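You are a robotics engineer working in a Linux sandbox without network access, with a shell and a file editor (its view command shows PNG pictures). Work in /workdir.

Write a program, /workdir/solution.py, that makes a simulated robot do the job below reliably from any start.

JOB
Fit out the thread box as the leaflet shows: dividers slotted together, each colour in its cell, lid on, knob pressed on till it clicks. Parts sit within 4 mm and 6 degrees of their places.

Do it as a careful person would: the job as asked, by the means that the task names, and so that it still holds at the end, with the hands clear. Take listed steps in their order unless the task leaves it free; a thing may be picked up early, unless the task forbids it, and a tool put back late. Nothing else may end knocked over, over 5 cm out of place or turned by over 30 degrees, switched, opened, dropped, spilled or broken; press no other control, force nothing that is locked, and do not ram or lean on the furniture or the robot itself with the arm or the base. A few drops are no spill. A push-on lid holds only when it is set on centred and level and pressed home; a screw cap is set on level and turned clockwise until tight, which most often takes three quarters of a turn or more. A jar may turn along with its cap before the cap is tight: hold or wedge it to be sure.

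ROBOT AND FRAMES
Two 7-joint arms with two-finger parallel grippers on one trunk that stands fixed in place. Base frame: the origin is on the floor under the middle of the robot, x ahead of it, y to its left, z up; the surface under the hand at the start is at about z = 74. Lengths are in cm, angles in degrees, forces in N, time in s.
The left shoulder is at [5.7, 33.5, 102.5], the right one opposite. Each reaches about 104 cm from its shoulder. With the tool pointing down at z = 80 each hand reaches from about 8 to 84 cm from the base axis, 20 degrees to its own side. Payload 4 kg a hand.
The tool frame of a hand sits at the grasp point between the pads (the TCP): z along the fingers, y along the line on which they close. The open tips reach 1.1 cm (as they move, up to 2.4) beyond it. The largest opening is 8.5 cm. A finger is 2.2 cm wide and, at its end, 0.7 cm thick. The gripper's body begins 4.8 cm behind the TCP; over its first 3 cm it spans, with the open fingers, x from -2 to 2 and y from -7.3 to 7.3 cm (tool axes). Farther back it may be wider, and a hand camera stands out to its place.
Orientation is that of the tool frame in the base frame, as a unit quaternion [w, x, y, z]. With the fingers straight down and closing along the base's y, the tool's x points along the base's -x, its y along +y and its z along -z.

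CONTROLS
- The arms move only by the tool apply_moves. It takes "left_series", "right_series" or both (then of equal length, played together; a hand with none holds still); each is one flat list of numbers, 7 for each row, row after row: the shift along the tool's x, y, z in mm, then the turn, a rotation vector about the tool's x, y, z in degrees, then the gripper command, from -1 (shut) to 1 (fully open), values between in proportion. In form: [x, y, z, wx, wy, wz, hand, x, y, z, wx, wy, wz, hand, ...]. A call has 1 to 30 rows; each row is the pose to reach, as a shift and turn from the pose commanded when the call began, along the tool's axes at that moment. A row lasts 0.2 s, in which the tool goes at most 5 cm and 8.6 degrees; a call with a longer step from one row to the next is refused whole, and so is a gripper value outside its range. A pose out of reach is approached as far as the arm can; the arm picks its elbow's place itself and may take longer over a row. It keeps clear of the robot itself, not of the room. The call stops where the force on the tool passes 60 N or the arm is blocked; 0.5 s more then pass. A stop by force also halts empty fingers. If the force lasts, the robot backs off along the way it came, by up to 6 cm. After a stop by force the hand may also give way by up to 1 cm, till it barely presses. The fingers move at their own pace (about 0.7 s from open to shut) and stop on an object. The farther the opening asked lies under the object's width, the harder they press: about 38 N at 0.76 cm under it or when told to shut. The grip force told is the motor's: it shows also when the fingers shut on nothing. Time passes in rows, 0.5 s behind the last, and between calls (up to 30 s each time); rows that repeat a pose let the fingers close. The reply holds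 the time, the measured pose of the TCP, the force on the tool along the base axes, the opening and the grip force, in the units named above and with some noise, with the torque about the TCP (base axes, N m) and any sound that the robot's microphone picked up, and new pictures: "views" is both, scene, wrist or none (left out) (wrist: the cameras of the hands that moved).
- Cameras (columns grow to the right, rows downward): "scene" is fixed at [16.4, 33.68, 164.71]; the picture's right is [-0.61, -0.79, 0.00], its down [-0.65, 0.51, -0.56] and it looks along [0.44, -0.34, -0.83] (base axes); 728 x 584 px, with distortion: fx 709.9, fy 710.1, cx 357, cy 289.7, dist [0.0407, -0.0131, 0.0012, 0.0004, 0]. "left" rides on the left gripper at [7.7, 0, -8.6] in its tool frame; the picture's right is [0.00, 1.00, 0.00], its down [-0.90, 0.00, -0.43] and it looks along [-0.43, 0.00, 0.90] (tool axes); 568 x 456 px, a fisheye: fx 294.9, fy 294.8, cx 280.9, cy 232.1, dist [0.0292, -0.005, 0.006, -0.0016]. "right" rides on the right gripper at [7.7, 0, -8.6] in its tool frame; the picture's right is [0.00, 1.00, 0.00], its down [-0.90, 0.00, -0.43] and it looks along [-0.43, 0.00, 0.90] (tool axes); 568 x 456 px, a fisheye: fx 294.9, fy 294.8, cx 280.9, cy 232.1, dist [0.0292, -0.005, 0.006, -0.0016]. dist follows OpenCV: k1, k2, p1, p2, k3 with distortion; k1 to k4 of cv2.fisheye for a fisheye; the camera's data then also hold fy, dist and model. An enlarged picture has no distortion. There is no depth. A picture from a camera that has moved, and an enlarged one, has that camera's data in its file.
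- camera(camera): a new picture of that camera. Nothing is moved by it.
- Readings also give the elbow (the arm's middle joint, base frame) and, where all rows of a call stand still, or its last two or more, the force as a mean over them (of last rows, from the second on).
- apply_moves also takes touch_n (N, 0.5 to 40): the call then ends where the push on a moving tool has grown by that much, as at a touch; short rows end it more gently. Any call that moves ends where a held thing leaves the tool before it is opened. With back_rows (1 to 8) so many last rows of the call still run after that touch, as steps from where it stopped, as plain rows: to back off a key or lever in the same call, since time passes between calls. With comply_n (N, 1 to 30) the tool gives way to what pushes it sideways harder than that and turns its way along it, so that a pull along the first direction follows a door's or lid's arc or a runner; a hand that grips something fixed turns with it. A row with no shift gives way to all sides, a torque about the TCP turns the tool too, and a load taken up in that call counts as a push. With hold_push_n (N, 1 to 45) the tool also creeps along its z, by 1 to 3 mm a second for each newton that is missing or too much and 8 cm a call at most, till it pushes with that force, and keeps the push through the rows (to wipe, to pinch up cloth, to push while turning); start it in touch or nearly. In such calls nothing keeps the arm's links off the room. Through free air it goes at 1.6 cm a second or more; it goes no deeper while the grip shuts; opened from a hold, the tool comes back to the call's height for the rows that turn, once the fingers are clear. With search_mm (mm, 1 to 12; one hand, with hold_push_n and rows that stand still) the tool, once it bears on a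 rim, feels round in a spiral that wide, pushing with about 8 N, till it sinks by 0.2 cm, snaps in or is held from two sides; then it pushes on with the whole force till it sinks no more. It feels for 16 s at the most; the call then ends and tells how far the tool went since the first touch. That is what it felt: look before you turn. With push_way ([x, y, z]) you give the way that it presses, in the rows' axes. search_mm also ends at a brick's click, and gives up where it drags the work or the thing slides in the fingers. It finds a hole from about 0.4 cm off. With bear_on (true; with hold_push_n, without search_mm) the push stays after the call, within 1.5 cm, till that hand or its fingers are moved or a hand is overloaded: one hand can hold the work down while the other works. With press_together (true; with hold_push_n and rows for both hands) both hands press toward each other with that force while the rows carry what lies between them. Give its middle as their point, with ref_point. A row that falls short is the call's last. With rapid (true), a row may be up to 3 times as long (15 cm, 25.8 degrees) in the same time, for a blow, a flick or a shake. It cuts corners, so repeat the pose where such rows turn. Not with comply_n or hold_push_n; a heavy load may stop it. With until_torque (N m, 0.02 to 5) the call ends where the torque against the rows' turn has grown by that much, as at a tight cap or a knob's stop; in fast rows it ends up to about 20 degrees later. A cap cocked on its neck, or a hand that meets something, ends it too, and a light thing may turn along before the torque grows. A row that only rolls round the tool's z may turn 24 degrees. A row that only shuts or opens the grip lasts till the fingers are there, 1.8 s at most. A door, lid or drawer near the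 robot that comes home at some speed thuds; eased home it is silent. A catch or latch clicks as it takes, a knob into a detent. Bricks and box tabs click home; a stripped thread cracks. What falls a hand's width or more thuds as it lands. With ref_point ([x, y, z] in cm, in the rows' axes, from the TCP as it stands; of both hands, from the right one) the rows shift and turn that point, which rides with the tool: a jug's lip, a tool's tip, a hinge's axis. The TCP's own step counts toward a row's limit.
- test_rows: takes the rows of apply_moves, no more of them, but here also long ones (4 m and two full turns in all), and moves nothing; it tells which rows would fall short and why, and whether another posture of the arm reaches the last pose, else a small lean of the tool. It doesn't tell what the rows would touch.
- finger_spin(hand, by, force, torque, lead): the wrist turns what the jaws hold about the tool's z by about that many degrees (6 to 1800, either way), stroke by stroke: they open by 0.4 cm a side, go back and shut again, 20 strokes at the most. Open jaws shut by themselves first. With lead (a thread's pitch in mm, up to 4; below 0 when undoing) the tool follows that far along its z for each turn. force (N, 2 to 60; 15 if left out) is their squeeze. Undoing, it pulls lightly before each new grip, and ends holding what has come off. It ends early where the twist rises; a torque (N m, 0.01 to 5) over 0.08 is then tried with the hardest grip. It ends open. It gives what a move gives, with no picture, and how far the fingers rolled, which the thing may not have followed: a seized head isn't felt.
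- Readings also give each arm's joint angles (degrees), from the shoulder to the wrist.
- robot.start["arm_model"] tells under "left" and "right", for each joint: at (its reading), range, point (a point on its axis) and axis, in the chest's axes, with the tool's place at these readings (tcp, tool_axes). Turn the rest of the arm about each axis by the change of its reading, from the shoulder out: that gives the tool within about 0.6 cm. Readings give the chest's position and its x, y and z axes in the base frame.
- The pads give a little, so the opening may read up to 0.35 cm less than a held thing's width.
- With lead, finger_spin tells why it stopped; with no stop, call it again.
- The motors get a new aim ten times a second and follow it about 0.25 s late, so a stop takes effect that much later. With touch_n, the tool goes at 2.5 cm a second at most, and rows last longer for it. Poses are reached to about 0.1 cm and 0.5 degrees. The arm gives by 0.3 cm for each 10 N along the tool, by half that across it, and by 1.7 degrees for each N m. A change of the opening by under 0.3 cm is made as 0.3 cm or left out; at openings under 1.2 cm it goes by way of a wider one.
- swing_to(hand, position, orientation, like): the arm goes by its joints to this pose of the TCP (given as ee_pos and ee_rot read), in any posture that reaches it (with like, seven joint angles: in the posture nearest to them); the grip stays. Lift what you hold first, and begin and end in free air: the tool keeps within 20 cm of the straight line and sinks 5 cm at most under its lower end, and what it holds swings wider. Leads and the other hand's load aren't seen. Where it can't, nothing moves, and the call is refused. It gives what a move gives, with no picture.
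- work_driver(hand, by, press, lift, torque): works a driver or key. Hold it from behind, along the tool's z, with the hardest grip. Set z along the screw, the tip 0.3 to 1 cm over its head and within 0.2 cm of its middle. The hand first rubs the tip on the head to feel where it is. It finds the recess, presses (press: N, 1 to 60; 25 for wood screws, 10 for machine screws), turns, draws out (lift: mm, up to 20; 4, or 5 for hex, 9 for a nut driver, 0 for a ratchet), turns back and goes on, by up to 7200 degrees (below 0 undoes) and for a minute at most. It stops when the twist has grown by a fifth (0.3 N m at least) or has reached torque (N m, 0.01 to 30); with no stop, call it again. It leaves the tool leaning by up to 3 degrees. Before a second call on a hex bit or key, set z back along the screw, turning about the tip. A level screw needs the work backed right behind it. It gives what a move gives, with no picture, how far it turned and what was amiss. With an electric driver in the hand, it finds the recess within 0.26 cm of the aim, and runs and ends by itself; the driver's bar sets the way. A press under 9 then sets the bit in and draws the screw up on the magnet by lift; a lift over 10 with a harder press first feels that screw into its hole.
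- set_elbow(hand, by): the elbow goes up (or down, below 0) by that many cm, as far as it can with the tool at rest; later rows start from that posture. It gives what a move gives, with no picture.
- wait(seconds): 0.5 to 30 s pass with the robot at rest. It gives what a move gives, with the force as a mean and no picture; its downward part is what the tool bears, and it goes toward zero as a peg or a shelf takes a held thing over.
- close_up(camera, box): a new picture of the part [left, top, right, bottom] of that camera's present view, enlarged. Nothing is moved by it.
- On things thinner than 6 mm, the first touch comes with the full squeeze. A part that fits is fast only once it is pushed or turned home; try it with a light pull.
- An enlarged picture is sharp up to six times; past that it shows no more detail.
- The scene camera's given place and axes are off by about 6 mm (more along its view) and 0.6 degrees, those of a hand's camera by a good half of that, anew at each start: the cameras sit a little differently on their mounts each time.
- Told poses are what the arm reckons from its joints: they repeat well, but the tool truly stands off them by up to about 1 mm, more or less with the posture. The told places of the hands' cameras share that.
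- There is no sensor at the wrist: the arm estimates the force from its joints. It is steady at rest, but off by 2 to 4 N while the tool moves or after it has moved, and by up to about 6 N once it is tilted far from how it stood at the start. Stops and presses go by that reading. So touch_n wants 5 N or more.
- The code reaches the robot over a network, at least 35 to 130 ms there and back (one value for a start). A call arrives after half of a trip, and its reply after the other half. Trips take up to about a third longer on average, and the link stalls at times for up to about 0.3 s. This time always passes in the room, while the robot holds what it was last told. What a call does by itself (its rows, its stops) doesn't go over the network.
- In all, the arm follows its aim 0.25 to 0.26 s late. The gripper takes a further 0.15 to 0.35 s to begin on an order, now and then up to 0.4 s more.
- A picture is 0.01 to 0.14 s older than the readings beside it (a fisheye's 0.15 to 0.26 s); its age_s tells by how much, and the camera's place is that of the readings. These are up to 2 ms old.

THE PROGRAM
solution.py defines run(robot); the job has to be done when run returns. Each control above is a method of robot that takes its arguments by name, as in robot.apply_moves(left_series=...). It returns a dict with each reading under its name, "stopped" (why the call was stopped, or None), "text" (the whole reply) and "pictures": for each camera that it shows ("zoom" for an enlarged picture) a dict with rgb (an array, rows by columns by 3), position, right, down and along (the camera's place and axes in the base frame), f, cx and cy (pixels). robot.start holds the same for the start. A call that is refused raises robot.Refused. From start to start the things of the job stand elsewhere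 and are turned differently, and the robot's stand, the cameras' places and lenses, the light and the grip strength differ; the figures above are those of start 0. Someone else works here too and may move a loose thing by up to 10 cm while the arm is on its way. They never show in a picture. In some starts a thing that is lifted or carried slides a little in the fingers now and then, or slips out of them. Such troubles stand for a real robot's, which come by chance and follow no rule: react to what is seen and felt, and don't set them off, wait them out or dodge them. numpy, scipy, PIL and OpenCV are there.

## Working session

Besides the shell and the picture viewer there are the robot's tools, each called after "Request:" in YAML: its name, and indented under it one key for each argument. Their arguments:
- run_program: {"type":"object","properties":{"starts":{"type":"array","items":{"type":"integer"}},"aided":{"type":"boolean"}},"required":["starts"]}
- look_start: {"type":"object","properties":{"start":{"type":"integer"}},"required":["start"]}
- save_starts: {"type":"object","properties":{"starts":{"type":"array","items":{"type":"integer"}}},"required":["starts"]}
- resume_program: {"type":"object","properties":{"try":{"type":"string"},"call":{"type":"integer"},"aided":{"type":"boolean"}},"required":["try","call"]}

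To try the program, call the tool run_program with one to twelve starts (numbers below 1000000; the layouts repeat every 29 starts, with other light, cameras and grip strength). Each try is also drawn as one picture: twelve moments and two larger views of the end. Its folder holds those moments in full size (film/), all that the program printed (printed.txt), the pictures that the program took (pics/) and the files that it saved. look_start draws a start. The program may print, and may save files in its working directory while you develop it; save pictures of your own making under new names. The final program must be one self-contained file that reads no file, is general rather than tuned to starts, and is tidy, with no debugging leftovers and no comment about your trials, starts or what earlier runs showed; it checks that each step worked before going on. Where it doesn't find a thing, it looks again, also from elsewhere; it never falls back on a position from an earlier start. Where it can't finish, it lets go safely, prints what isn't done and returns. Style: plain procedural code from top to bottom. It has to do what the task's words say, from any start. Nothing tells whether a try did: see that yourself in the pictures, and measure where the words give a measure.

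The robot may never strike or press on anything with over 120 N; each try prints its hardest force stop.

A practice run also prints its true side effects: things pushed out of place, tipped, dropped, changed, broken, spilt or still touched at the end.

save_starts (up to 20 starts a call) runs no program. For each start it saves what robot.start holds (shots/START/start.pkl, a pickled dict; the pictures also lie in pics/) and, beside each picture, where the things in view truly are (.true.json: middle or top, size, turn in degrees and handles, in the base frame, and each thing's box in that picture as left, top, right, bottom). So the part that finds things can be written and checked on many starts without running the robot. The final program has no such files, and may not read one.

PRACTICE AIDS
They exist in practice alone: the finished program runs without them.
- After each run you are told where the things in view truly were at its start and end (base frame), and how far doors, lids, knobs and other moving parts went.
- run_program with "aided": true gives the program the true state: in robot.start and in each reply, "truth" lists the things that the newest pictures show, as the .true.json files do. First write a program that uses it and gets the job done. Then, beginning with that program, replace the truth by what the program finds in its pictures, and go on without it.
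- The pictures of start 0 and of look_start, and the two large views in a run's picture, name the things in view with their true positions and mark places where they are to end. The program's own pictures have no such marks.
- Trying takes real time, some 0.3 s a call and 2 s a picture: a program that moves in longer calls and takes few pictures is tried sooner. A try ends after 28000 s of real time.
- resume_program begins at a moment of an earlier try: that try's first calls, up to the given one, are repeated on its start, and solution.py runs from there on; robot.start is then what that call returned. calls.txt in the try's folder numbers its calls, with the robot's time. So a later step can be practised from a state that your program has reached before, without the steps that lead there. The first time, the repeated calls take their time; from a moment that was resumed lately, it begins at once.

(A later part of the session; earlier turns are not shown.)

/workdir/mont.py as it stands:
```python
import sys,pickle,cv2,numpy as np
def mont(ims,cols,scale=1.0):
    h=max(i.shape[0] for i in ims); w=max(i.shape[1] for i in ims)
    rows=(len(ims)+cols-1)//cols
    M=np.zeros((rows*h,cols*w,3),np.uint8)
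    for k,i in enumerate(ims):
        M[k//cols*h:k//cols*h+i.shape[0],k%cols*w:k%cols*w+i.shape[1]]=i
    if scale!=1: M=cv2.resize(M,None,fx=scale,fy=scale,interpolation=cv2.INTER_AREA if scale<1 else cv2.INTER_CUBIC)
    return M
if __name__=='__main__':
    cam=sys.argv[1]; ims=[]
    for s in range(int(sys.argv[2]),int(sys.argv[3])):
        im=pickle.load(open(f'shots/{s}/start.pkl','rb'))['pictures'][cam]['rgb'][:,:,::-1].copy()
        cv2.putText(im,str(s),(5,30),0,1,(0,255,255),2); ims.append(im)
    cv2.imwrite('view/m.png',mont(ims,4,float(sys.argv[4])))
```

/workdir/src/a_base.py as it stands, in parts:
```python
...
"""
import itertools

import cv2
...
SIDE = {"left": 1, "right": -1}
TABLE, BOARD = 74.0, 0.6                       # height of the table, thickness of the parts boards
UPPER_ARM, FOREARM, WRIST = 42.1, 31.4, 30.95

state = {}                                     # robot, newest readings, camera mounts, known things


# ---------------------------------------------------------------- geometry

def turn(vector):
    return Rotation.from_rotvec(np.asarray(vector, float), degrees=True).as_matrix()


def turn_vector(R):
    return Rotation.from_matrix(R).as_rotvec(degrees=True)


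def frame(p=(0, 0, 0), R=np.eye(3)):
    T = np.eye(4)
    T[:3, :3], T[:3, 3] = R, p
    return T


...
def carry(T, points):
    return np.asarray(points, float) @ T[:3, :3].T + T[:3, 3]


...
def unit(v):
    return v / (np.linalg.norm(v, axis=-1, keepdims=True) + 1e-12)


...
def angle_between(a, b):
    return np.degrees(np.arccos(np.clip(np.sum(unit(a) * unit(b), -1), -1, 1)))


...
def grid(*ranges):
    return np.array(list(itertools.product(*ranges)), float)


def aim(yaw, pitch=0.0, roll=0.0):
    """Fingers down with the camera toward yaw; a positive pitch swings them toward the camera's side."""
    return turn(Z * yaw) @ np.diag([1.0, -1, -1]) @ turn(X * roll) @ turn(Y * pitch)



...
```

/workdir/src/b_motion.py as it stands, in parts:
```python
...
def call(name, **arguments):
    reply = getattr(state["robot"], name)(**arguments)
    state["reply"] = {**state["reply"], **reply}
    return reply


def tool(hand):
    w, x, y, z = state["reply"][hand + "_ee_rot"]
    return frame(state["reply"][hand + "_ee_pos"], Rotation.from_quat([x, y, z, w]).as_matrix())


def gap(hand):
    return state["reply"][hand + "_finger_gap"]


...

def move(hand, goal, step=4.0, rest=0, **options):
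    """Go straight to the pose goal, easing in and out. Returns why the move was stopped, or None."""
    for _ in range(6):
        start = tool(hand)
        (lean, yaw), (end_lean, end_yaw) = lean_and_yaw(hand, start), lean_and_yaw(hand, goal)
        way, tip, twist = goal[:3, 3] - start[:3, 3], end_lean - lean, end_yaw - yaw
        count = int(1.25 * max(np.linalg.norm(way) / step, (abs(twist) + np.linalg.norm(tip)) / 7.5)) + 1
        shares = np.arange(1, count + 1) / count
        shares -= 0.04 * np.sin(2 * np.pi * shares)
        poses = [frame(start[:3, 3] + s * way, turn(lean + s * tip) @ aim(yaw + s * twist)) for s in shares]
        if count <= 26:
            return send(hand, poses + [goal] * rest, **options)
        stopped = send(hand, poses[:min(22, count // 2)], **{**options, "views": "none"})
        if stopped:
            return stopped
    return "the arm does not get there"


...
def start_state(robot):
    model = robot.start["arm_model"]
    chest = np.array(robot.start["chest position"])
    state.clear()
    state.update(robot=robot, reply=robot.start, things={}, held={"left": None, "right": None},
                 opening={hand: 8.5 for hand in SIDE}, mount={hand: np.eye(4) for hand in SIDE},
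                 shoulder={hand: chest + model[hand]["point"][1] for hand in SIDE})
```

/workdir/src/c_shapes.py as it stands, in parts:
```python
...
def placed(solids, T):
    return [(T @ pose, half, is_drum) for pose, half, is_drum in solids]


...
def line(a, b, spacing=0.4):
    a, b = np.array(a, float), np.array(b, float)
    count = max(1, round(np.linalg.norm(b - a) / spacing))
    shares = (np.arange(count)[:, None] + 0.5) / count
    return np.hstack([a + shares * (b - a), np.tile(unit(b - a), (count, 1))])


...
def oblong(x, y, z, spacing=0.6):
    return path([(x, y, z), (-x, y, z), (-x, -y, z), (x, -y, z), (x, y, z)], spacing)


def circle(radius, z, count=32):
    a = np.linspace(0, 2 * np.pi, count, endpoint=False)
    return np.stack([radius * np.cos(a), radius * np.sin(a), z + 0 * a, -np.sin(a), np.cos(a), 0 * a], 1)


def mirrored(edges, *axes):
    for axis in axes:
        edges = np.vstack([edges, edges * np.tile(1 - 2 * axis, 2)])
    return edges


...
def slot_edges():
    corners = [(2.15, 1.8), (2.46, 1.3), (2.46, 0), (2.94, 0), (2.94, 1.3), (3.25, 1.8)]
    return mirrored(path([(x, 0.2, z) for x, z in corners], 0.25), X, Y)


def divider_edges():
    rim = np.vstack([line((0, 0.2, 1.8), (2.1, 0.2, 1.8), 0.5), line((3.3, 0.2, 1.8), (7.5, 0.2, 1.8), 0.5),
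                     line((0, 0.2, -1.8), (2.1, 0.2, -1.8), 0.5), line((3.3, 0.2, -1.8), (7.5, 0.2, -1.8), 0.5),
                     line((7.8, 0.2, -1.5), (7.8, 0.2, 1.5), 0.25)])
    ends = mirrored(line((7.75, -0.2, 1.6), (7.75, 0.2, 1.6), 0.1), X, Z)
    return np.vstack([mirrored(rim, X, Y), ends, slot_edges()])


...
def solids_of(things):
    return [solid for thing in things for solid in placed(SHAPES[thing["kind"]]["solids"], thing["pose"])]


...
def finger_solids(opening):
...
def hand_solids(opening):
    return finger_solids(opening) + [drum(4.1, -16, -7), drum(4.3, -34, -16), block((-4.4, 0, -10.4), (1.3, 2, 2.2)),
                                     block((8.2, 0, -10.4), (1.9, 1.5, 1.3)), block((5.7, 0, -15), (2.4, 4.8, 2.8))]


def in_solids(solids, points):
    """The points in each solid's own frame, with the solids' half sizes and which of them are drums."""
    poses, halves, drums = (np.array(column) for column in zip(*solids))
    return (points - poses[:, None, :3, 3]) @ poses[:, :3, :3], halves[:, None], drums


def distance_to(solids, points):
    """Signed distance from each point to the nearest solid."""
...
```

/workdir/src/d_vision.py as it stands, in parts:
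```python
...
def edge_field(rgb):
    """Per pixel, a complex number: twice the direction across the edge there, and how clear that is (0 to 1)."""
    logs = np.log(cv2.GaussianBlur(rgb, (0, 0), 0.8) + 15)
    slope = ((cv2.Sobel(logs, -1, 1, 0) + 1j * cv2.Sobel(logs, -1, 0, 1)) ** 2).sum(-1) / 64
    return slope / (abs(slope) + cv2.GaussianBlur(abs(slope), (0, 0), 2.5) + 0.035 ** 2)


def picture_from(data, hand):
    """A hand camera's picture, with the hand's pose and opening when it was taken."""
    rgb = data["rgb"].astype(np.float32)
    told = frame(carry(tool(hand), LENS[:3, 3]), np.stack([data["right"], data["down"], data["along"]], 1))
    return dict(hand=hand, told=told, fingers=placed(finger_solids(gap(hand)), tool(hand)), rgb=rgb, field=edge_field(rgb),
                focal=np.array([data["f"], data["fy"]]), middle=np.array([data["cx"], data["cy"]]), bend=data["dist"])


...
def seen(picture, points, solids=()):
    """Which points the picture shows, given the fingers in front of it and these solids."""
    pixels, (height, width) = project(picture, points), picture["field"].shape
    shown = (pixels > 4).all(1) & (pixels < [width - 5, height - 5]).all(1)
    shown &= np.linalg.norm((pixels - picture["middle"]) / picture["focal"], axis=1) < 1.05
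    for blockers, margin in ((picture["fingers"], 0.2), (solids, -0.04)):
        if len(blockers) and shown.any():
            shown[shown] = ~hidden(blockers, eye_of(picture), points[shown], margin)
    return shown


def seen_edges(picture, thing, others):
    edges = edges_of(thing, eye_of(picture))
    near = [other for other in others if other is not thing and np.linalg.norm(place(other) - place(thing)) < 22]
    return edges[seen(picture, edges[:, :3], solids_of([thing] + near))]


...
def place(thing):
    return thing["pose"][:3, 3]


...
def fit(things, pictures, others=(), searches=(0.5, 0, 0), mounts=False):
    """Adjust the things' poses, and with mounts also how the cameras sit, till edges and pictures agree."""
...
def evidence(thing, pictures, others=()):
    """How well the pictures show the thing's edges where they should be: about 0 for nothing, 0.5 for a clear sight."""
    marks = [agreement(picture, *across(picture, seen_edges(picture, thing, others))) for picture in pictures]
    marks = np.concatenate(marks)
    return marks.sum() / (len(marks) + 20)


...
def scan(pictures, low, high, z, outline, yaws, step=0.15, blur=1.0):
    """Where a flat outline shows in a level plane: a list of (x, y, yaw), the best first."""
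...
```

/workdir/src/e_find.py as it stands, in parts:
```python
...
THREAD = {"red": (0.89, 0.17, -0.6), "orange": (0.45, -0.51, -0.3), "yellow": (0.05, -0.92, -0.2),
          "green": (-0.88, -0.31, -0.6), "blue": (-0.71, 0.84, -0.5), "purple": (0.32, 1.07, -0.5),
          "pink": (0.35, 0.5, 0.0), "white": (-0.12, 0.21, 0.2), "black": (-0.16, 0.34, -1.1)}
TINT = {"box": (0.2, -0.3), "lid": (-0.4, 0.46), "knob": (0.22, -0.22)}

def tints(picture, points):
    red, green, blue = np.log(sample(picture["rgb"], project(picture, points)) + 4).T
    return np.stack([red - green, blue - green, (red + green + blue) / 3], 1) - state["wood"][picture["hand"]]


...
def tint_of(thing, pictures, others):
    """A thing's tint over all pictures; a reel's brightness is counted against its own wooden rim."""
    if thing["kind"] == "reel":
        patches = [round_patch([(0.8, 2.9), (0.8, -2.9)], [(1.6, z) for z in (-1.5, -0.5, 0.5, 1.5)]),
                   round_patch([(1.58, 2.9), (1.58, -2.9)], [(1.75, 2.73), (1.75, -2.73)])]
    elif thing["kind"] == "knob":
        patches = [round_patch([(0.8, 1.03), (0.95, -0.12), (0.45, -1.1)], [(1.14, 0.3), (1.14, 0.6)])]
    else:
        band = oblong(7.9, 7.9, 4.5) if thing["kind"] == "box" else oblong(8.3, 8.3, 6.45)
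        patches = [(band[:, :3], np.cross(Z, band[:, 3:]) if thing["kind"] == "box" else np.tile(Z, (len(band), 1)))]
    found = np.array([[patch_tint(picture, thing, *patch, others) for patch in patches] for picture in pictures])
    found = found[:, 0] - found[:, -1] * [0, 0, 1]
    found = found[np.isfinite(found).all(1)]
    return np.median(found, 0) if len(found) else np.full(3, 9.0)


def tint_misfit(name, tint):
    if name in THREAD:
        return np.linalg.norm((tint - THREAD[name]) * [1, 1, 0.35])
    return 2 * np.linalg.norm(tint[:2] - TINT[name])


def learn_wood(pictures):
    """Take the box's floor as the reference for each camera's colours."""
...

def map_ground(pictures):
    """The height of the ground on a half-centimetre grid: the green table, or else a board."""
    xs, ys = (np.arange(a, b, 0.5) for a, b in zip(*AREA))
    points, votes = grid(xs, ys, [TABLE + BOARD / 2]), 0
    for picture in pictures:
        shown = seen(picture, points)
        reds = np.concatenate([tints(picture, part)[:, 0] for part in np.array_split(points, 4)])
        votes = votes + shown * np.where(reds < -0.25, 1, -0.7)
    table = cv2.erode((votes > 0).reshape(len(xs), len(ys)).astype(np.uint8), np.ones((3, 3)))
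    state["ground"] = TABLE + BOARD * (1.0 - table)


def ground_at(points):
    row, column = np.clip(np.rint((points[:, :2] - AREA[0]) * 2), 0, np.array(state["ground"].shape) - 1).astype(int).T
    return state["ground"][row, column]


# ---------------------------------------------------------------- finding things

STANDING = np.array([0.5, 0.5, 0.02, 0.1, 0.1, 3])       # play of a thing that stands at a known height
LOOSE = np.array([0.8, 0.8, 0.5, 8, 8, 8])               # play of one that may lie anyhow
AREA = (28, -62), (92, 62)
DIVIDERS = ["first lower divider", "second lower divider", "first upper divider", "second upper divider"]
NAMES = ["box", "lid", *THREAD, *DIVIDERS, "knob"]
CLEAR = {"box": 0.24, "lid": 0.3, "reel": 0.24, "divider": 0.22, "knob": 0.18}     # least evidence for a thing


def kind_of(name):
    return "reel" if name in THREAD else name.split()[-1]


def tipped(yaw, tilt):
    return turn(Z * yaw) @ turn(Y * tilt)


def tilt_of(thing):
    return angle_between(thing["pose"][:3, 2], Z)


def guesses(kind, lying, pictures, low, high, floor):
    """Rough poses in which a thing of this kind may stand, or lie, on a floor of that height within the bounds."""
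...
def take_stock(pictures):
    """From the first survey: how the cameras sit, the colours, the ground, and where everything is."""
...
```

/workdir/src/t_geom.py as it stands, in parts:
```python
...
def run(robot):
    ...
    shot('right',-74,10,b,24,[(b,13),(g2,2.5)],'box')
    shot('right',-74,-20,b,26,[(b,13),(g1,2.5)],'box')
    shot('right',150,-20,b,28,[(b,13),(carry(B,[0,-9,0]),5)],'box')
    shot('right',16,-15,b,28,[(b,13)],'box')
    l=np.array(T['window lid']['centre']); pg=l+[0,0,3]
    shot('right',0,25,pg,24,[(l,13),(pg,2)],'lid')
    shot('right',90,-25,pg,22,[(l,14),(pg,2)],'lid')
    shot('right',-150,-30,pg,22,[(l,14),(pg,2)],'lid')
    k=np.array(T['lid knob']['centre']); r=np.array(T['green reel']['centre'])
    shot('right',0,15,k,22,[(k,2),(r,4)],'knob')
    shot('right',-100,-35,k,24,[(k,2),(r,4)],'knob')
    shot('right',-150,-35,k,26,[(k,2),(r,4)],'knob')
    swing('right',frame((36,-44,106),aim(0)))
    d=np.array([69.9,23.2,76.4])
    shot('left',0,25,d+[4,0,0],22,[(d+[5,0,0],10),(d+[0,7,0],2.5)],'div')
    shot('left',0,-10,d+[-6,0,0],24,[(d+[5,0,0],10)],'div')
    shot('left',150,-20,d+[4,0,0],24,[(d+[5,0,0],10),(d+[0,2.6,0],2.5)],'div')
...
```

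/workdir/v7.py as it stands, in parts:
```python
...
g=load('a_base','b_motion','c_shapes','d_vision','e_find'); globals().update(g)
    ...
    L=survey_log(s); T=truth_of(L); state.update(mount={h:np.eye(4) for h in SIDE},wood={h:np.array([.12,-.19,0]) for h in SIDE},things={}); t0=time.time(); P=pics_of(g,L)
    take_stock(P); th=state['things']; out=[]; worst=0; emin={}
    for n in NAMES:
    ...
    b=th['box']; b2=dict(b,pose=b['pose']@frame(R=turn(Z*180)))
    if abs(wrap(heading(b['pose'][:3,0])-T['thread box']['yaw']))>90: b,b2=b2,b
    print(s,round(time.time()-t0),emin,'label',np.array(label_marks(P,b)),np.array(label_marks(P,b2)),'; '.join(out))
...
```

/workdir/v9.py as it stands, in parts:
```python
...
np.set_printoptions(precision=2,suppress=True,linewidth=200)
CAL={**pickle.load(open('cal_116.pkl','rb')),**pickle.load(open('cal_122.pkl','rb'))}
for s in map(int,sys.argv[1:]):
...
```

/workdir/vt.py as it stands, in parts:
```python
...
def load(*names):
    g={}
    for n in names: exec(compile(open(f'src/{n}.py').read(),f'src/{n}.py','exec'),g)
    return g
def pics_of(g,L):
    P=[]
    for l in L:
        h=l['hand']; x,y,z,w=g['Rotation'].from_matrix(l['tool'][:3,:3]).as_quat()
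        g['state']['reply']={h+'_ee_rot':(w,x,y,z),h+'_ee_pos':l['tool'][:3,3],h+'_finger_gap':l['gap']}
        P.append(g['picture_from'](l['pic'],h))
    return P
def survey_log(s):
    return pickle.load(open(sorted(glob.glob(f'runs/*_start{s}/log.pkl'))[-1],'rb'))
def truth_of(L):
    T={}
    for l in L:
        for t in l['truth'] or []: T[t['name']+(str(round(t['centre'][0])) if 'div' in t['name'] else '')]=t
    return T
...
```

```bash
cd /workdir; cp -r src src_v2; python3 - <<'EOF'
import re
p='src/a_base.py'; s=open(p).read()
s=s.replace('import itertools\n','import functools\nimport itertools\n')
s=s.replace('''UPPER_ARM, FOREARM, WRIST = 42.1, 31.4, 30.95
''','''UPPER_ARM, FOREARM, WRIST = 42.1, 31.4, 30.95
OTHER = {"left": "right", "right": "left"}
''')
s=s.replace('''known things

''','''known things


class Setback(Exception):
    """A step went otherwise than planned: the things have to be looked at anew."""

''')
s=s.replace("\n\n\n\nLENS","\n\n\nLENS")
open(p,'w').write(s+"\n")

p='src/b_motion.py'; s=open(p).read()
s=s.replace('''    state["reply"] = {**state["reply"], **reply}
    return reply
''','''    state["reply"] = {**state["reply"], **reply}
    if state["load"]:
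        state["load"]["thing"]["pose"] = tool(state["load"]["hand"]) @ state["load"]["hold"]
    return reply
''')
s=s.replace('''def move(hand, goal, step=4.0, rest=0, **options):''','''def move(hand, goal, step=4.0, rest=0, detour=lambda T: T, **options):''')
s=s.replace('''        poses = [frame(start[:3, 3] + s * way, turn(lean + s * tip) @ aim(yaw + s * twist)) for s in shares]''','''        poses = [detour(frame(start[:3, 3] + s * way, turn(lean + s * tip) @ aim(yaw + s * twist))) for s in shares]''')
s=s.replace('''poses[:min(22, count // 2)], **{**options, "views": "none"})''','''poses[:min(22, count // 2)], **options)''')
s=s.replace('''things={}, held={"left": None, "right": None},
                 opening={hand: 8.5 for hand in SIDE}, mount={hand: np.eye(4) for hand in SIDE},
''','''things={}, load=None, wall=-np.inf,
                 opening={hand: 8.5 for hand in SIDE}, mount={hand: np.eye(4) for hand in SIDE},
                 wood={hand: np.array([0.12, -0.19, 0]) for hand in SIDE},
''')
open(p,'w').write(s.rstrip()+"\n")

p='src/c_shapes.py'; s=open(p).read()
s=s.replace('''    return np.vstack([mirrored(rim, X, Y), ends, slot_edges()])''','''    backs = line((2.3, 0.2, -1.8), (3.1, 0.2, -1.8), 0.2)
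    return np.vstack([mirrored(np.vstack([rim, backs]), X, Y), ends, slot_edges()])''')
s=s.replace('''def in_solids(''','''@functools.lru_cache(None)
def hand_points(opening):
    """Points on the hand's surface, in the tool frame."""
    found = []
    for pose, half, is_drum in hand_solids(opening):
        points = grid(*(np.linspace(-h, h, int(2 * h / np.clip(half.max() / 3, 0.6, 2)) + 2) for h in half))
        points = points[(abs(points) > half - 1e-6).any(1)]
        if is_drum:
            points[:, :2] = unit(points[:, :2]) * abs(points[:, :2]).max(1, keepdims=True)
        found.append(carry(pose, points))
    return np.vstack(found)


def in_solids(''')
open(p,'w').write(s)

p='src/d_vision.py'; s=open(p).read()
s=s.replace('''    return dict(hand=hand, told=told, fingers=placed(finger_solids(gap(hand)), tool(hand)), rgb=rgb, field=edge_field(rgb),
''','''    hands = placed(finger_solids(gap(hand)), tool(hand)) + placed(hand_solids(gap(OTHER[hand])), tool(OTHER[hand]))
    return dict(hand=hand, told=told, hands=hands, rgb=rgb, field=edge_field(rgb),
''').replace('picture["fingers"]','picture["hands"]').replace("given the fingers in front","given the hands in front")
open(p,'w').write(s)

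p='src/e_find.py'; s=open(p).read()
a=s.index('def map_ground'); 
s=s[:a]
s=s.replace('"knob": (0.22, -0.22)}','"knob": (0.22, -0.22), "divider": (-0.09, 0.19)}')
s=s.replace('''    else:
        band = oblong''','''    elif thing["kind"] == "divider":
        faces = grid([-7, -6, -5, -4, -1, 0, 1, 4, 5, 6, 7], [0.2, -0.2], [-1.3, 0, 1.3])
        patches = [(faces, np.sign(faces * Y))]
    else:
        band = oblong''')
s=s.replace('''    return 2 * np.linalg.norm(tint[:2] - TINT[name])''','''    return (3 if "divider" in name else 2) * np.linalg.norm(tint[:2] - TINT[kind_of(name)])''')
s+='''def map_ground(pictures):
    """The height of the ground on a centimetre grid: the green table, or else a board."""
    xs, ys = (np.arange(a, b) for a, b in zip(*AREA))
    points, votes = grid(xs, ys, [TABLE + BOARD / 2]), 0
    for picture in pictures:
        shown = seen(picture, points, solids_of(state["things"].values()))
        votes = votes + shown * np.where(tints(picture, points)[:, 0] < -0.25, 1, -0.7)
    table = cv2.erode((votes > 0).reshape(len(xs), len(ys)).astype(np.uint8), np.ones((3, 3)))
    state["ground"] = TABLE + BOARD * (1.0 - table)


def ground_at(points):
    row, column = np.clip(np.rint(points[:, :2] - AREA[0]), 0, np.array(state["ground"].shape) - 1).astype(int).T
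    return state["ground"][row, column]


# ---------------------------------------------------------------- finding things

RESTING = np.array([0.5, 0.5, 0.02, 0.1, 0.1, 3])        # play of a thing that rests on a known floor
UPRIGHT = np.array([0.8, 0.8, 0.5, 1.6, 1.6, 3])         # of one that stands at some height
LOOSE = np.array([0.8, 0.8, 0.5, 8, 8, 8])               # of one that may lie anyhow
AREA = (28, -62), (92, 62)
FLOORS = TABLE, TABLE + BOARD, TABLE + 2, TABLE + 5.6    # table, boards, the box's floor, the dividers' tops
DIVIDERS = ["first lower divider", "second lower divider", "first upper divider", "second upper divider"]
NAMES = ["box", "lid", *THREAD, *DIVIDERS, "knob"]
CLEAR = {"box": 0.24, "lid": 0.3, "reel": 0.24, "divider": 0.2, "knob": 0.18}     # least evidence for a thing
RESTS = {"box": {0: 0}, "lid": {}, "reel": {0: 2.9, 90: 1.75, 180: 2.9},          # tilt at rest: height over the floor
         "knob": {0: 1.1, 60: 1.1, 90: 1.2, 180: 1.05}, "divider": {0: 1.8, 90: 0.2, 180: 1.8}}


def kind_of(name):
    return "reel" if name in THREAD else name.split()[-1]


def tipped(yaw, tilt):
    return turn(Z * yaw) @ turn(Y * tilt)


def tilt_of(thing):
    return angle_between(thing["pose"][:3, 2], Z)


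def stands(thing):
    tilt = tilt_of(thing)
    return tilt < 8 or (tilt > 172 and thing["kind"] != "knob")


def guesses(kind, lying, pictures, low, high, floor):
    """Rough poses in which a thing of this kind may stand, or lie, on a floor of that height within the bounds."""
    def peaks(z, outline, yaws, number, **options):
        found = scan(pictures, low, high, floor + z, outline, yaws, **options)
        solids = solids_of(state["things"].values())
        return [peak for peak in found[:80] if not solids or distance_to(solids, np.array([[*peak[:2], floor + z - 0.3]]))[0] > 0.6][:number]

    if kind in ("box", "lid"):
        z, inner, outer = (5.6, 7.9, 8.3) if kind == "box" else (6.4, 7.6, 9)
        rim = np.vstack([oblong(inner, inner, 0, 0.3), oblong(outer, outer, 0, 0.3)])
        return [frame((x, y, floor), tipped(yaw + quarter, 0)) for x, y, yaw in peaks(z, rim, range(0, 90, 2), 2, step=0.25)
                for quarter in ((0, 90) if kind == "box" else (0,))]
    if kind == "divider" and lying:
        return [frame((x, y, floor + 0.2), turn(Z * (yaw + half)) @ turn(X * 90))
                for x, y, yaw in peaks(0.4, oblong(7.8, 1.8, 0, 0.15), range(0, 180, 2), 4) for half in (0, 180)]
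    if kind == "divider":
        beyond = line((8.2, 0.2, 0), (10.5, 0.2, 0), 0.15)[:, [0, 1, 2, 4, 3, 5]]      # crosswise: the strip must end
        strip = np.vstack([oblong(7.8, 0.2, 0, 0.15), mirrored(np.vstack([beyond, line((7.8, 0, 0), (7.8, 0.2, 0), 0.04)]), X, Y)])
        return [frame((x, y, floor + 1.8), tipped(yaw, flip))
                for x, y, yaw in peaks(3.6, strip, np.arange(0, 180, 1.5), 14) for flip in (0, 180)]
    if kind == "reel" and lying:
        return [frame((x, y, floor + z), tipped(yaw, tilt))
                for x, y, yaw in peaks(2, oblong(2.7, 1.7, 0, 0.2), range(0, 180, 10), 8, step=0.2, blur=1.3)
                for z, tilt in ((1.75, 90), (3.2, 45), (3.2, 135))]
    if kind == "reel":
        end = np.vstack([circle(1.42, 0, 48), circle(1.75, 0, 24)])
        return [frame((x, y, floor + 2.9)) for x, y, _ in peaks(5.8, end, [0], 11, step=0.12)]
    attitudes = [(0, 0)] + lying * ([(0, 180)] + [(yaw, tilt) for yaw in range(0, 360, 45) for tilt in (60, 90)])
    return [frame((x, y, floor + 1.1), tipped(*attitude))
            for x, y, _ in peaks(1.4, circle(1.22, 0, 40), [0], 3 if lying else 6, step=0.12) for attitude in attitudes]


def settle(thing):
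    """Where a thing nearly rests on one of the floors, put it exactly so and narrow its play."""
    tilt, axis, small = tilt_of(thing), thing["pose"][:3, 2], thing["kind"] == "knob"
    for (rest, height), floor in itertools.product(RESTS[thing["kind"]].items(), FLOORS):
        if abs(tilt - rest) < (14 if small else 5) and abs(place(thing)[2] - height - floor) < 0.3:
            upright = turn(unit(np.cross(Z, axis)) * (rest - tilt)) @ thing["pose"][:3, :3]
            thing.update(pose=frame((*place(thing)[:2], floor + height), upright), play=RESTING)
            return


def candidates(kind, lying, pictures, low, high, floors):
    """Things of this kind that the pictures show besides the known ones, the clearest first."""
    known, found = list(state["things"].values()), []
    for floor in floors:
        for pose in guesses(kind, lying, pictures, low, high, floor):
            thing = dict(kind=kind, pose=pose, play=RESTING if kind == "box" else LOOSE if lying else UPRIGHT)
            fit([thing], pictures, known, searches=(1, 0.5, 0.3, 0, 0) if lying else (0.6, 0.3, 0))
            settle(thing)
            fit([thing], pictures, known, searches=(0,))
            thing["evidence"] = evidence(thing, pictures, known)
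            if thing["evidence"] > CLEAR[kind] and place(thing)[2] > TABLE - 0.3:
                found.append(thing)
    return sorted(found, key=lambda thing: -thing["evidence"])


def overlap(thing, others):
    """Whether the thing's core lies in one of the others."""
    reach = {"reel": 1.5 * Z, "divider": 6 * X, "knob": 0.4 * Z}.get(thing["kind"], 8.1 * X + 4 * Z)
    core = carry(thing["pose"], [reach, 0 * reach, -reach] if thing["kind"] not in ("box", "lid") else [reach])
    return bool(others) and distance_to(solids_of(others), core).min() < 0.4


def misfit(name, thing, pictures):
    """How badly a found thing suits the name, by its colour and by which way up a divider stands."""
    if "tint" not in thing:
        thing["tint"] = tint_of(thing, pictures, state["things"].values())
    wrong_way_up = "divider" in name and stands(thing) and (tilt_of(thing) < 90) != ("lower" in name)
    return tint_misfit(name, thing["tint"]) + wrong_way_up


def search(names, pictures, low, high, floors, attitudes=(False, True)):
    """Look for the named things that are not known yet, standing or else lying, and note those that are found."""
    things = state["things"]
    for kind, lying in itertools.product(dict.fromkeys(map(kind_of, names)), attitudes):
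        wanted = [name for name in names if name not in things and kind_of(name) == kind]
        if not wanted or (lying and kind in ("box", "lid")):
            continue
        found = []
        for thing in candidates(kind, lying, pictures, low, high, floors[:1] if kind == "box" else floors):
            if not overlap(thing, found + list(things.values())) and min(misfit(name, thing, pictures) for name in wanted) < 0.5:
                found.append(thing)
        costs = np.array([[min(misfit(name, thing, pictures), 1) - 2 * thing["evidence"] for thing in found] for name in wanted])
        for row, column in zip(*linear_sum_assignment(costs)):
            if misfit(wanted[row], found[column], pictures) < 0.5:
                things[wanted[row]] = found[column]


def calibrate(pictures):
    """Learn from the box, the lid and the reels how the cameras sit on their mounts and how they show colours."""
    things = state["things"]
    boxes = [dict(kind="box", pose=pose, play=RESTING) for pose in guesses("box", False, pictures, *AREA, TABLE)[::2]]
    if boxes:
        fit([min(boxes, key=lambda box: misfit("box", box, pictures) > 0.6)], pictures, searches=(0.9, 0.5, 0.3, 0), mounts=True)
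    search(["box"], pictures, *AREA, FLOORS[:1])
    if "box" not in things:
        return
    learn_wood(pictures)
    search(["lid", *THREAD], pictures, *AREA, FLOORS[:2])
    for name in THREAD.keys() & things.keys():
        things[name]["play"] = UPRIGHT if stands(things[name]) else LOOSE
    for _ in range(2):
        fit(list(things.values()), pictures, searches=(0.4, 0.2, 0, 0), mounts=True)
        for thing in things.values():
            settle(thing)
'''
open(p,'w').write(s)

p='vt.py'; s=open(p).read()
s=s.replace("h+'_finger_gap':l['gap']}","h+'_finger_gap':l['gap']}; o=g['OTHER'][h]; g['state']['reply'].update({o+'_ee_rot':(0,1,0,0),o+'_ee_pos':(34,31*g['SIDE'][o],106),o+'_finger_gap':8.5})")
open(p,'w').write(s)
p='v7.py'; s=open(p).read()
s=s.replace("take_stock(P);","calibrate(P); search(NAMES,P,*AREA,FLOORS[:2]); map_ground(P);").replace("1.3))","2.6))")
open(p,'w').write(s)
EOF
export OMP_NUM_THREADS=1; python3 v7.py 116 117 118 119 120 121 > /tmp/a.txt 2>&1 & python3 v7.py 122 123 124 125 126 127 > /tmp/b.txt 2>&1; wait; cat /tmp/a.txt /tmp/b.txt
```

```text
116 28 {'box': 0.44, 'lid': 0.59, 'reel': 0.37, 'divider': 0.33, 'knob': 0.29} label [] [] knob [0.08 0.19 0.  ] t0/0 m0.09
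117 35 {'box': 0.45, 'lid': 0.57, 'reel': 0.31, 'divider': 0.32, 'knob': 0.37} label [] [-0.03  0.   -0.  ] box [ 0.03 -0.06  0.  ] t0/0 m0.38 [ 0.3  -0.46  0.  ]; second lower divider [0.11 0.02 0.34] t1/0 m0.24; second upper divider [0.18 0.03 0.01] t180/180 m0.08
118 32 {'box': 0.43, 'lid': 0.5, 'reel': 0.33, 'divider': 0.34, 'knob': 0.39} label [] [] purple [-0.02 -0.22  0.05] t90/90 m0.06
119 33 {'box': 0.43, 'lid': 0.52, 'reel': 0.31, 'divider': 0.35, 'knob': 0.42} label [] [-0.02  0.01 -0.  ] box [0.16 0.02 0.  ] t0/0 m0.04; red [0.26 0.06 0.  ] t0/0 m0.04; orange [ 0.25 -0.05  0.  ] t0/0 m0.03; yellow [0.28 0.02 0.37] t3/0 m0.07; blue [0.2  0.04 0.  ] t0/0 m0.04; pink [0.22 0.02 0.  ] t0/0 m0.06; white [0.21 0.03 0.  ] t0/0 m0.04; black [0.19 0.06 0.  ] t0/0 m0.06; first lower divider [ 0.26 -0.    0.01] t0/0 m0.03; second lower divider [ 0.22 -0.03  0.28] t2/0 m0.09; first upper divider [0.29 0.   0.01] t180/180 m0.05; second upper divider [0.3  0.05 0.02] t180/180 m0.05
120 39 {'box': 0.44, 'lid': 0.6, 'reel': 0.33, 'divider': 0.34, 'knob': 0.45} label [] [] MISSING second lower divider
121 33 {'box': 0.41, 'lid': 0.53, 'reel': 0.33, 'divider': 0.33, 'knob': 0.42} label [] [] 
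122 33 {'box': 0.43, 'lid': 0.56, 'reel': 0.37, 'divider': 0.29, 'knob': 0.4} label [] [] first lower divider [-0.03  0.03 -0.  ] t0/0 m0.33
123 27 {'box': 0.43, 'lid': 0.57, 'reel': 0.33, 'divider': 0.34, 'knob': 0.22} label [] [] knob [-0.08 -0.07 -0.  ] t0/60 m0.20
124 26 {'box': 0.43, 'lid': 0.58, 'reel': 0.3, 'divider': 0.33, 'knob': 0.37} label [] [] 
125 41 {'box': 0.42, 'lid': 0.58, 'reel': 0.34, 'divider': 0.3, 'knob': 0.45} label [] [] first lower divider [-0.2   0.    0.36] t3/0 m0.04; second lower divider [ 1.21 -0.11 -1.8 ] t84/0 m0.48
126 25 {'box': 0.42, 'lid': 0.59, 'reel': 0.32, 'divider': 0.29, 'knob': 0.42} label [0.99 0.99] [-0.03 -0.03] first lower divider [-0.12 -0.05  0.4 ] t3/0 m0.04
127 27 {'box': 0.41, 'lid': 0.59, 'reel': 0.37, 'divider': 0.31, 'knob': 0.42} label [] [] first lower divider [0.13 0.18 0.  ] t0/0 m0.05
```

```bash
cd /workdir; sed -i 's/play=RESTING if kind == "box" else LOOSE if lying else UPRIGHT)/play=UPRIGHT if kind == "lid" else LOOSE if lying else RESTING)/' src/e_find.py
cat > v10.py <<'EOF'
from vt import *
g=load('a_base','b_motion','c_shapes','d_vision','e_find'); globals().update(g)
np.set_printoptions(precision=2,suppress=True,linewidth=200)
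CAL={**pickle.load(open('cal_116.pkl','rb')),**pickle.load(open('cal_122.pkl','rb'))}
for s in map(int,sys.argv[1:]):
    L=survey_log(s); T=truth_of(L); state.update(CAL[s]); P=pics_of(g,L)
    th=state['things']; use=[t for n,t in th.items() if t['kind'] in('box','lid','reel')]
    def rep():
        print(s,[ (state['mount'][h][:3,3],turn_vector(state['mount'][h][:3,:3])) for h in SIDE], 'red',place(th['red'])-T['red reel']['centre'],'green',place(th['green'])-T['green reel']['centre'],'box',place(th['box'])-T['thread box']['centre'], np.array([np.mean([evidence(t,[p],use) for t in use if len(seen_edges(p,t,use))>40]) for p in P]))
    rep()
    for i in range(2): fit(use,P,searches=(.4,.2,0,0),mounts=True); rep()
    for n in THREAD: th[n]['pose'][:2,3]=T[n+' reel']['centre'][:2]; th[n]['play']=RESTING*.05
    th['box']['pose'][:2,3]=T['thread box']['centre'][:2]; th['box']['play']=RESTING*[.05,.05,1,1,1,1]
    for i in range(2): fit(use,P,searches=(.4,.2,0,0),mounts=True); rep()
EOF
python3 v10.py 119 126
```

```text
119 [(array([ 0.39, -0.21, -0.29]), array([-0.34, -0.53, -0.21])), (array([ 0.28, -0.12,  0.28]), array([0.22, 0.04, 0.43]))] red [0.26 0.06 0.  ] green [ 0. -0.  0.] box [ 0.16  0.02 -2.8 ] [0.36 0.4  0.45 0.43 0.45 0.41 0.37 0.35 0.36 0.39 0.36 0.35]
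119 [(array([ 0.37, -0.2 , -0.27]), array([-0.33, -0.49, -0.2 ])), (array([ 0.27, -0.12,  0.28]), array([0.22, 0.04, 0.43]))] red [0.25 0.05 0.  ] green [ 0. -0. -0.] box [ 0.16  0.02 -2.82] [0.37 0.4  0.45 0.44 0.45 0.42 0.37 0.34 0.36 0.39 0.36 0.34]
119 [(array([ 0.37, -0.2 , -0.27]), array([-0.33, -0.49, -0.21])), (array([ 0.27, -0.11,  0.29]), array([0.24, 0.05, 0.43]))] red [0.25 0.05 0.  ] green [ 0.01 -0.   -0.01] box [ 0.16  0.02 -2.83] [0.36 0.4  0.45 0.44 0.45 0.42 0.37 0.34 0.36 0.39 0.36 0.34]
119 [(array([ 0.28, -0.22, -0.23]), array([-0.47, -0.31, -0.39])), (array([ 0.27, -0.11,  0.29]), array([0.25, 0.05, 0.36]))] red [ 0.09 -0.    0.  ] green [ 0.01  0.   -0.01] box [ 0.13  0.03 -2.83] [0.36 0.41 0.45 0.44 0.45 0.42 0.35 0.33 0.37 0.38 0.34 0.29]
119 [(array([ 0.32, -0.22, -0.24]), array([-0.41, -0.38, -0.35])), (array([ 0.27, -0.12,  0.29]), array([0.24, 0.05, 0.4 ]))] red [0.15 0.   0.  ] green [ 0.01  0.   -0.01] box [ 0.16  0.04 -2.84] [0.37 0.4  0.45 0.44 0.45 0.42 0.36 0.33 0.37 0.39 0.36 0.33]
126 [(array([ 0.06, -0.37,  0.04]), array([-0.24, -0.24,  0.48])), (array([-0.19,  0.08, -0.2 ]), array([-0.53,  0.16,  0.11]))] red [0.1  0.01 0.  ] green [0.   0.01 0.  ] box [ 0.02 -0.03 -2.8 ] [0.44 0.39 0.5  0.42 0.45 0.38 0.36 0.4  0.35 0.35 0.35 0.33]
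126 [(array([ 0.06, -0.37,  0.04]), array([-0.24, -0.24,  0.47])), (array([-0.19,  0.08, -0.2 ]), array([-0.53,  0.16,  0.11]))] red [ 0.1   0.01 -0.01] green [0.   0.01 0.01] box [ 0.02 -0.03 -2.81] [0.44 0.39 0.51 0.43 0.45 0.38 0.37 0.4  0.35 0.35 0.35 0.33]
126 [(array([ 0.06, -0.38,  0.05]), array([-0.24, -0.24,  0.48])), (array([-0.19,  0.08, -0.2 ]), array([-0.53,  0.16,  0.11]))] red [ 0.1   0.01 -0.02] green [0.   0.01 0.01] box [ 0.02 -0.04 -2.82] [0.44 0.39 0.5  0.42 0.45 0.38 0.36 0.39 0.35 0.35 0.35 0.33]
126 [(array([ 0.05, -0.35,  0.03]), array([-0.22, -0.24,  0.42])), (array([-0.19,  0.08, -0.2 ]), array([-0.53,  0.16,  0.1 ]))] red [ 0.04  0.01 -0.02] green [0.   0.01 0.01] box [ 0.02 -0.03 -2.82] [0.44 0.39 0.5  0.42 0.45 0.38 0.37 0.4  0.36 0.36 0.35 0.32]
126 [(array([ 0.05, -0.36,  0.03]), array([-0.23, -0.24,  0.45])), (array([-0.19,  0.08, -0.2 ]), array([-0.53,  0.16,  0.1 ]))] red [ 0.07  0.02 -0.02] green [0.   0.01 0.01] box [ 0.02 -0.04 -2.82] [0.44 0.39 0.51 0.43 0.45 0.38 0.37 0.4  0.35 0.35 0.35 0.33]
```

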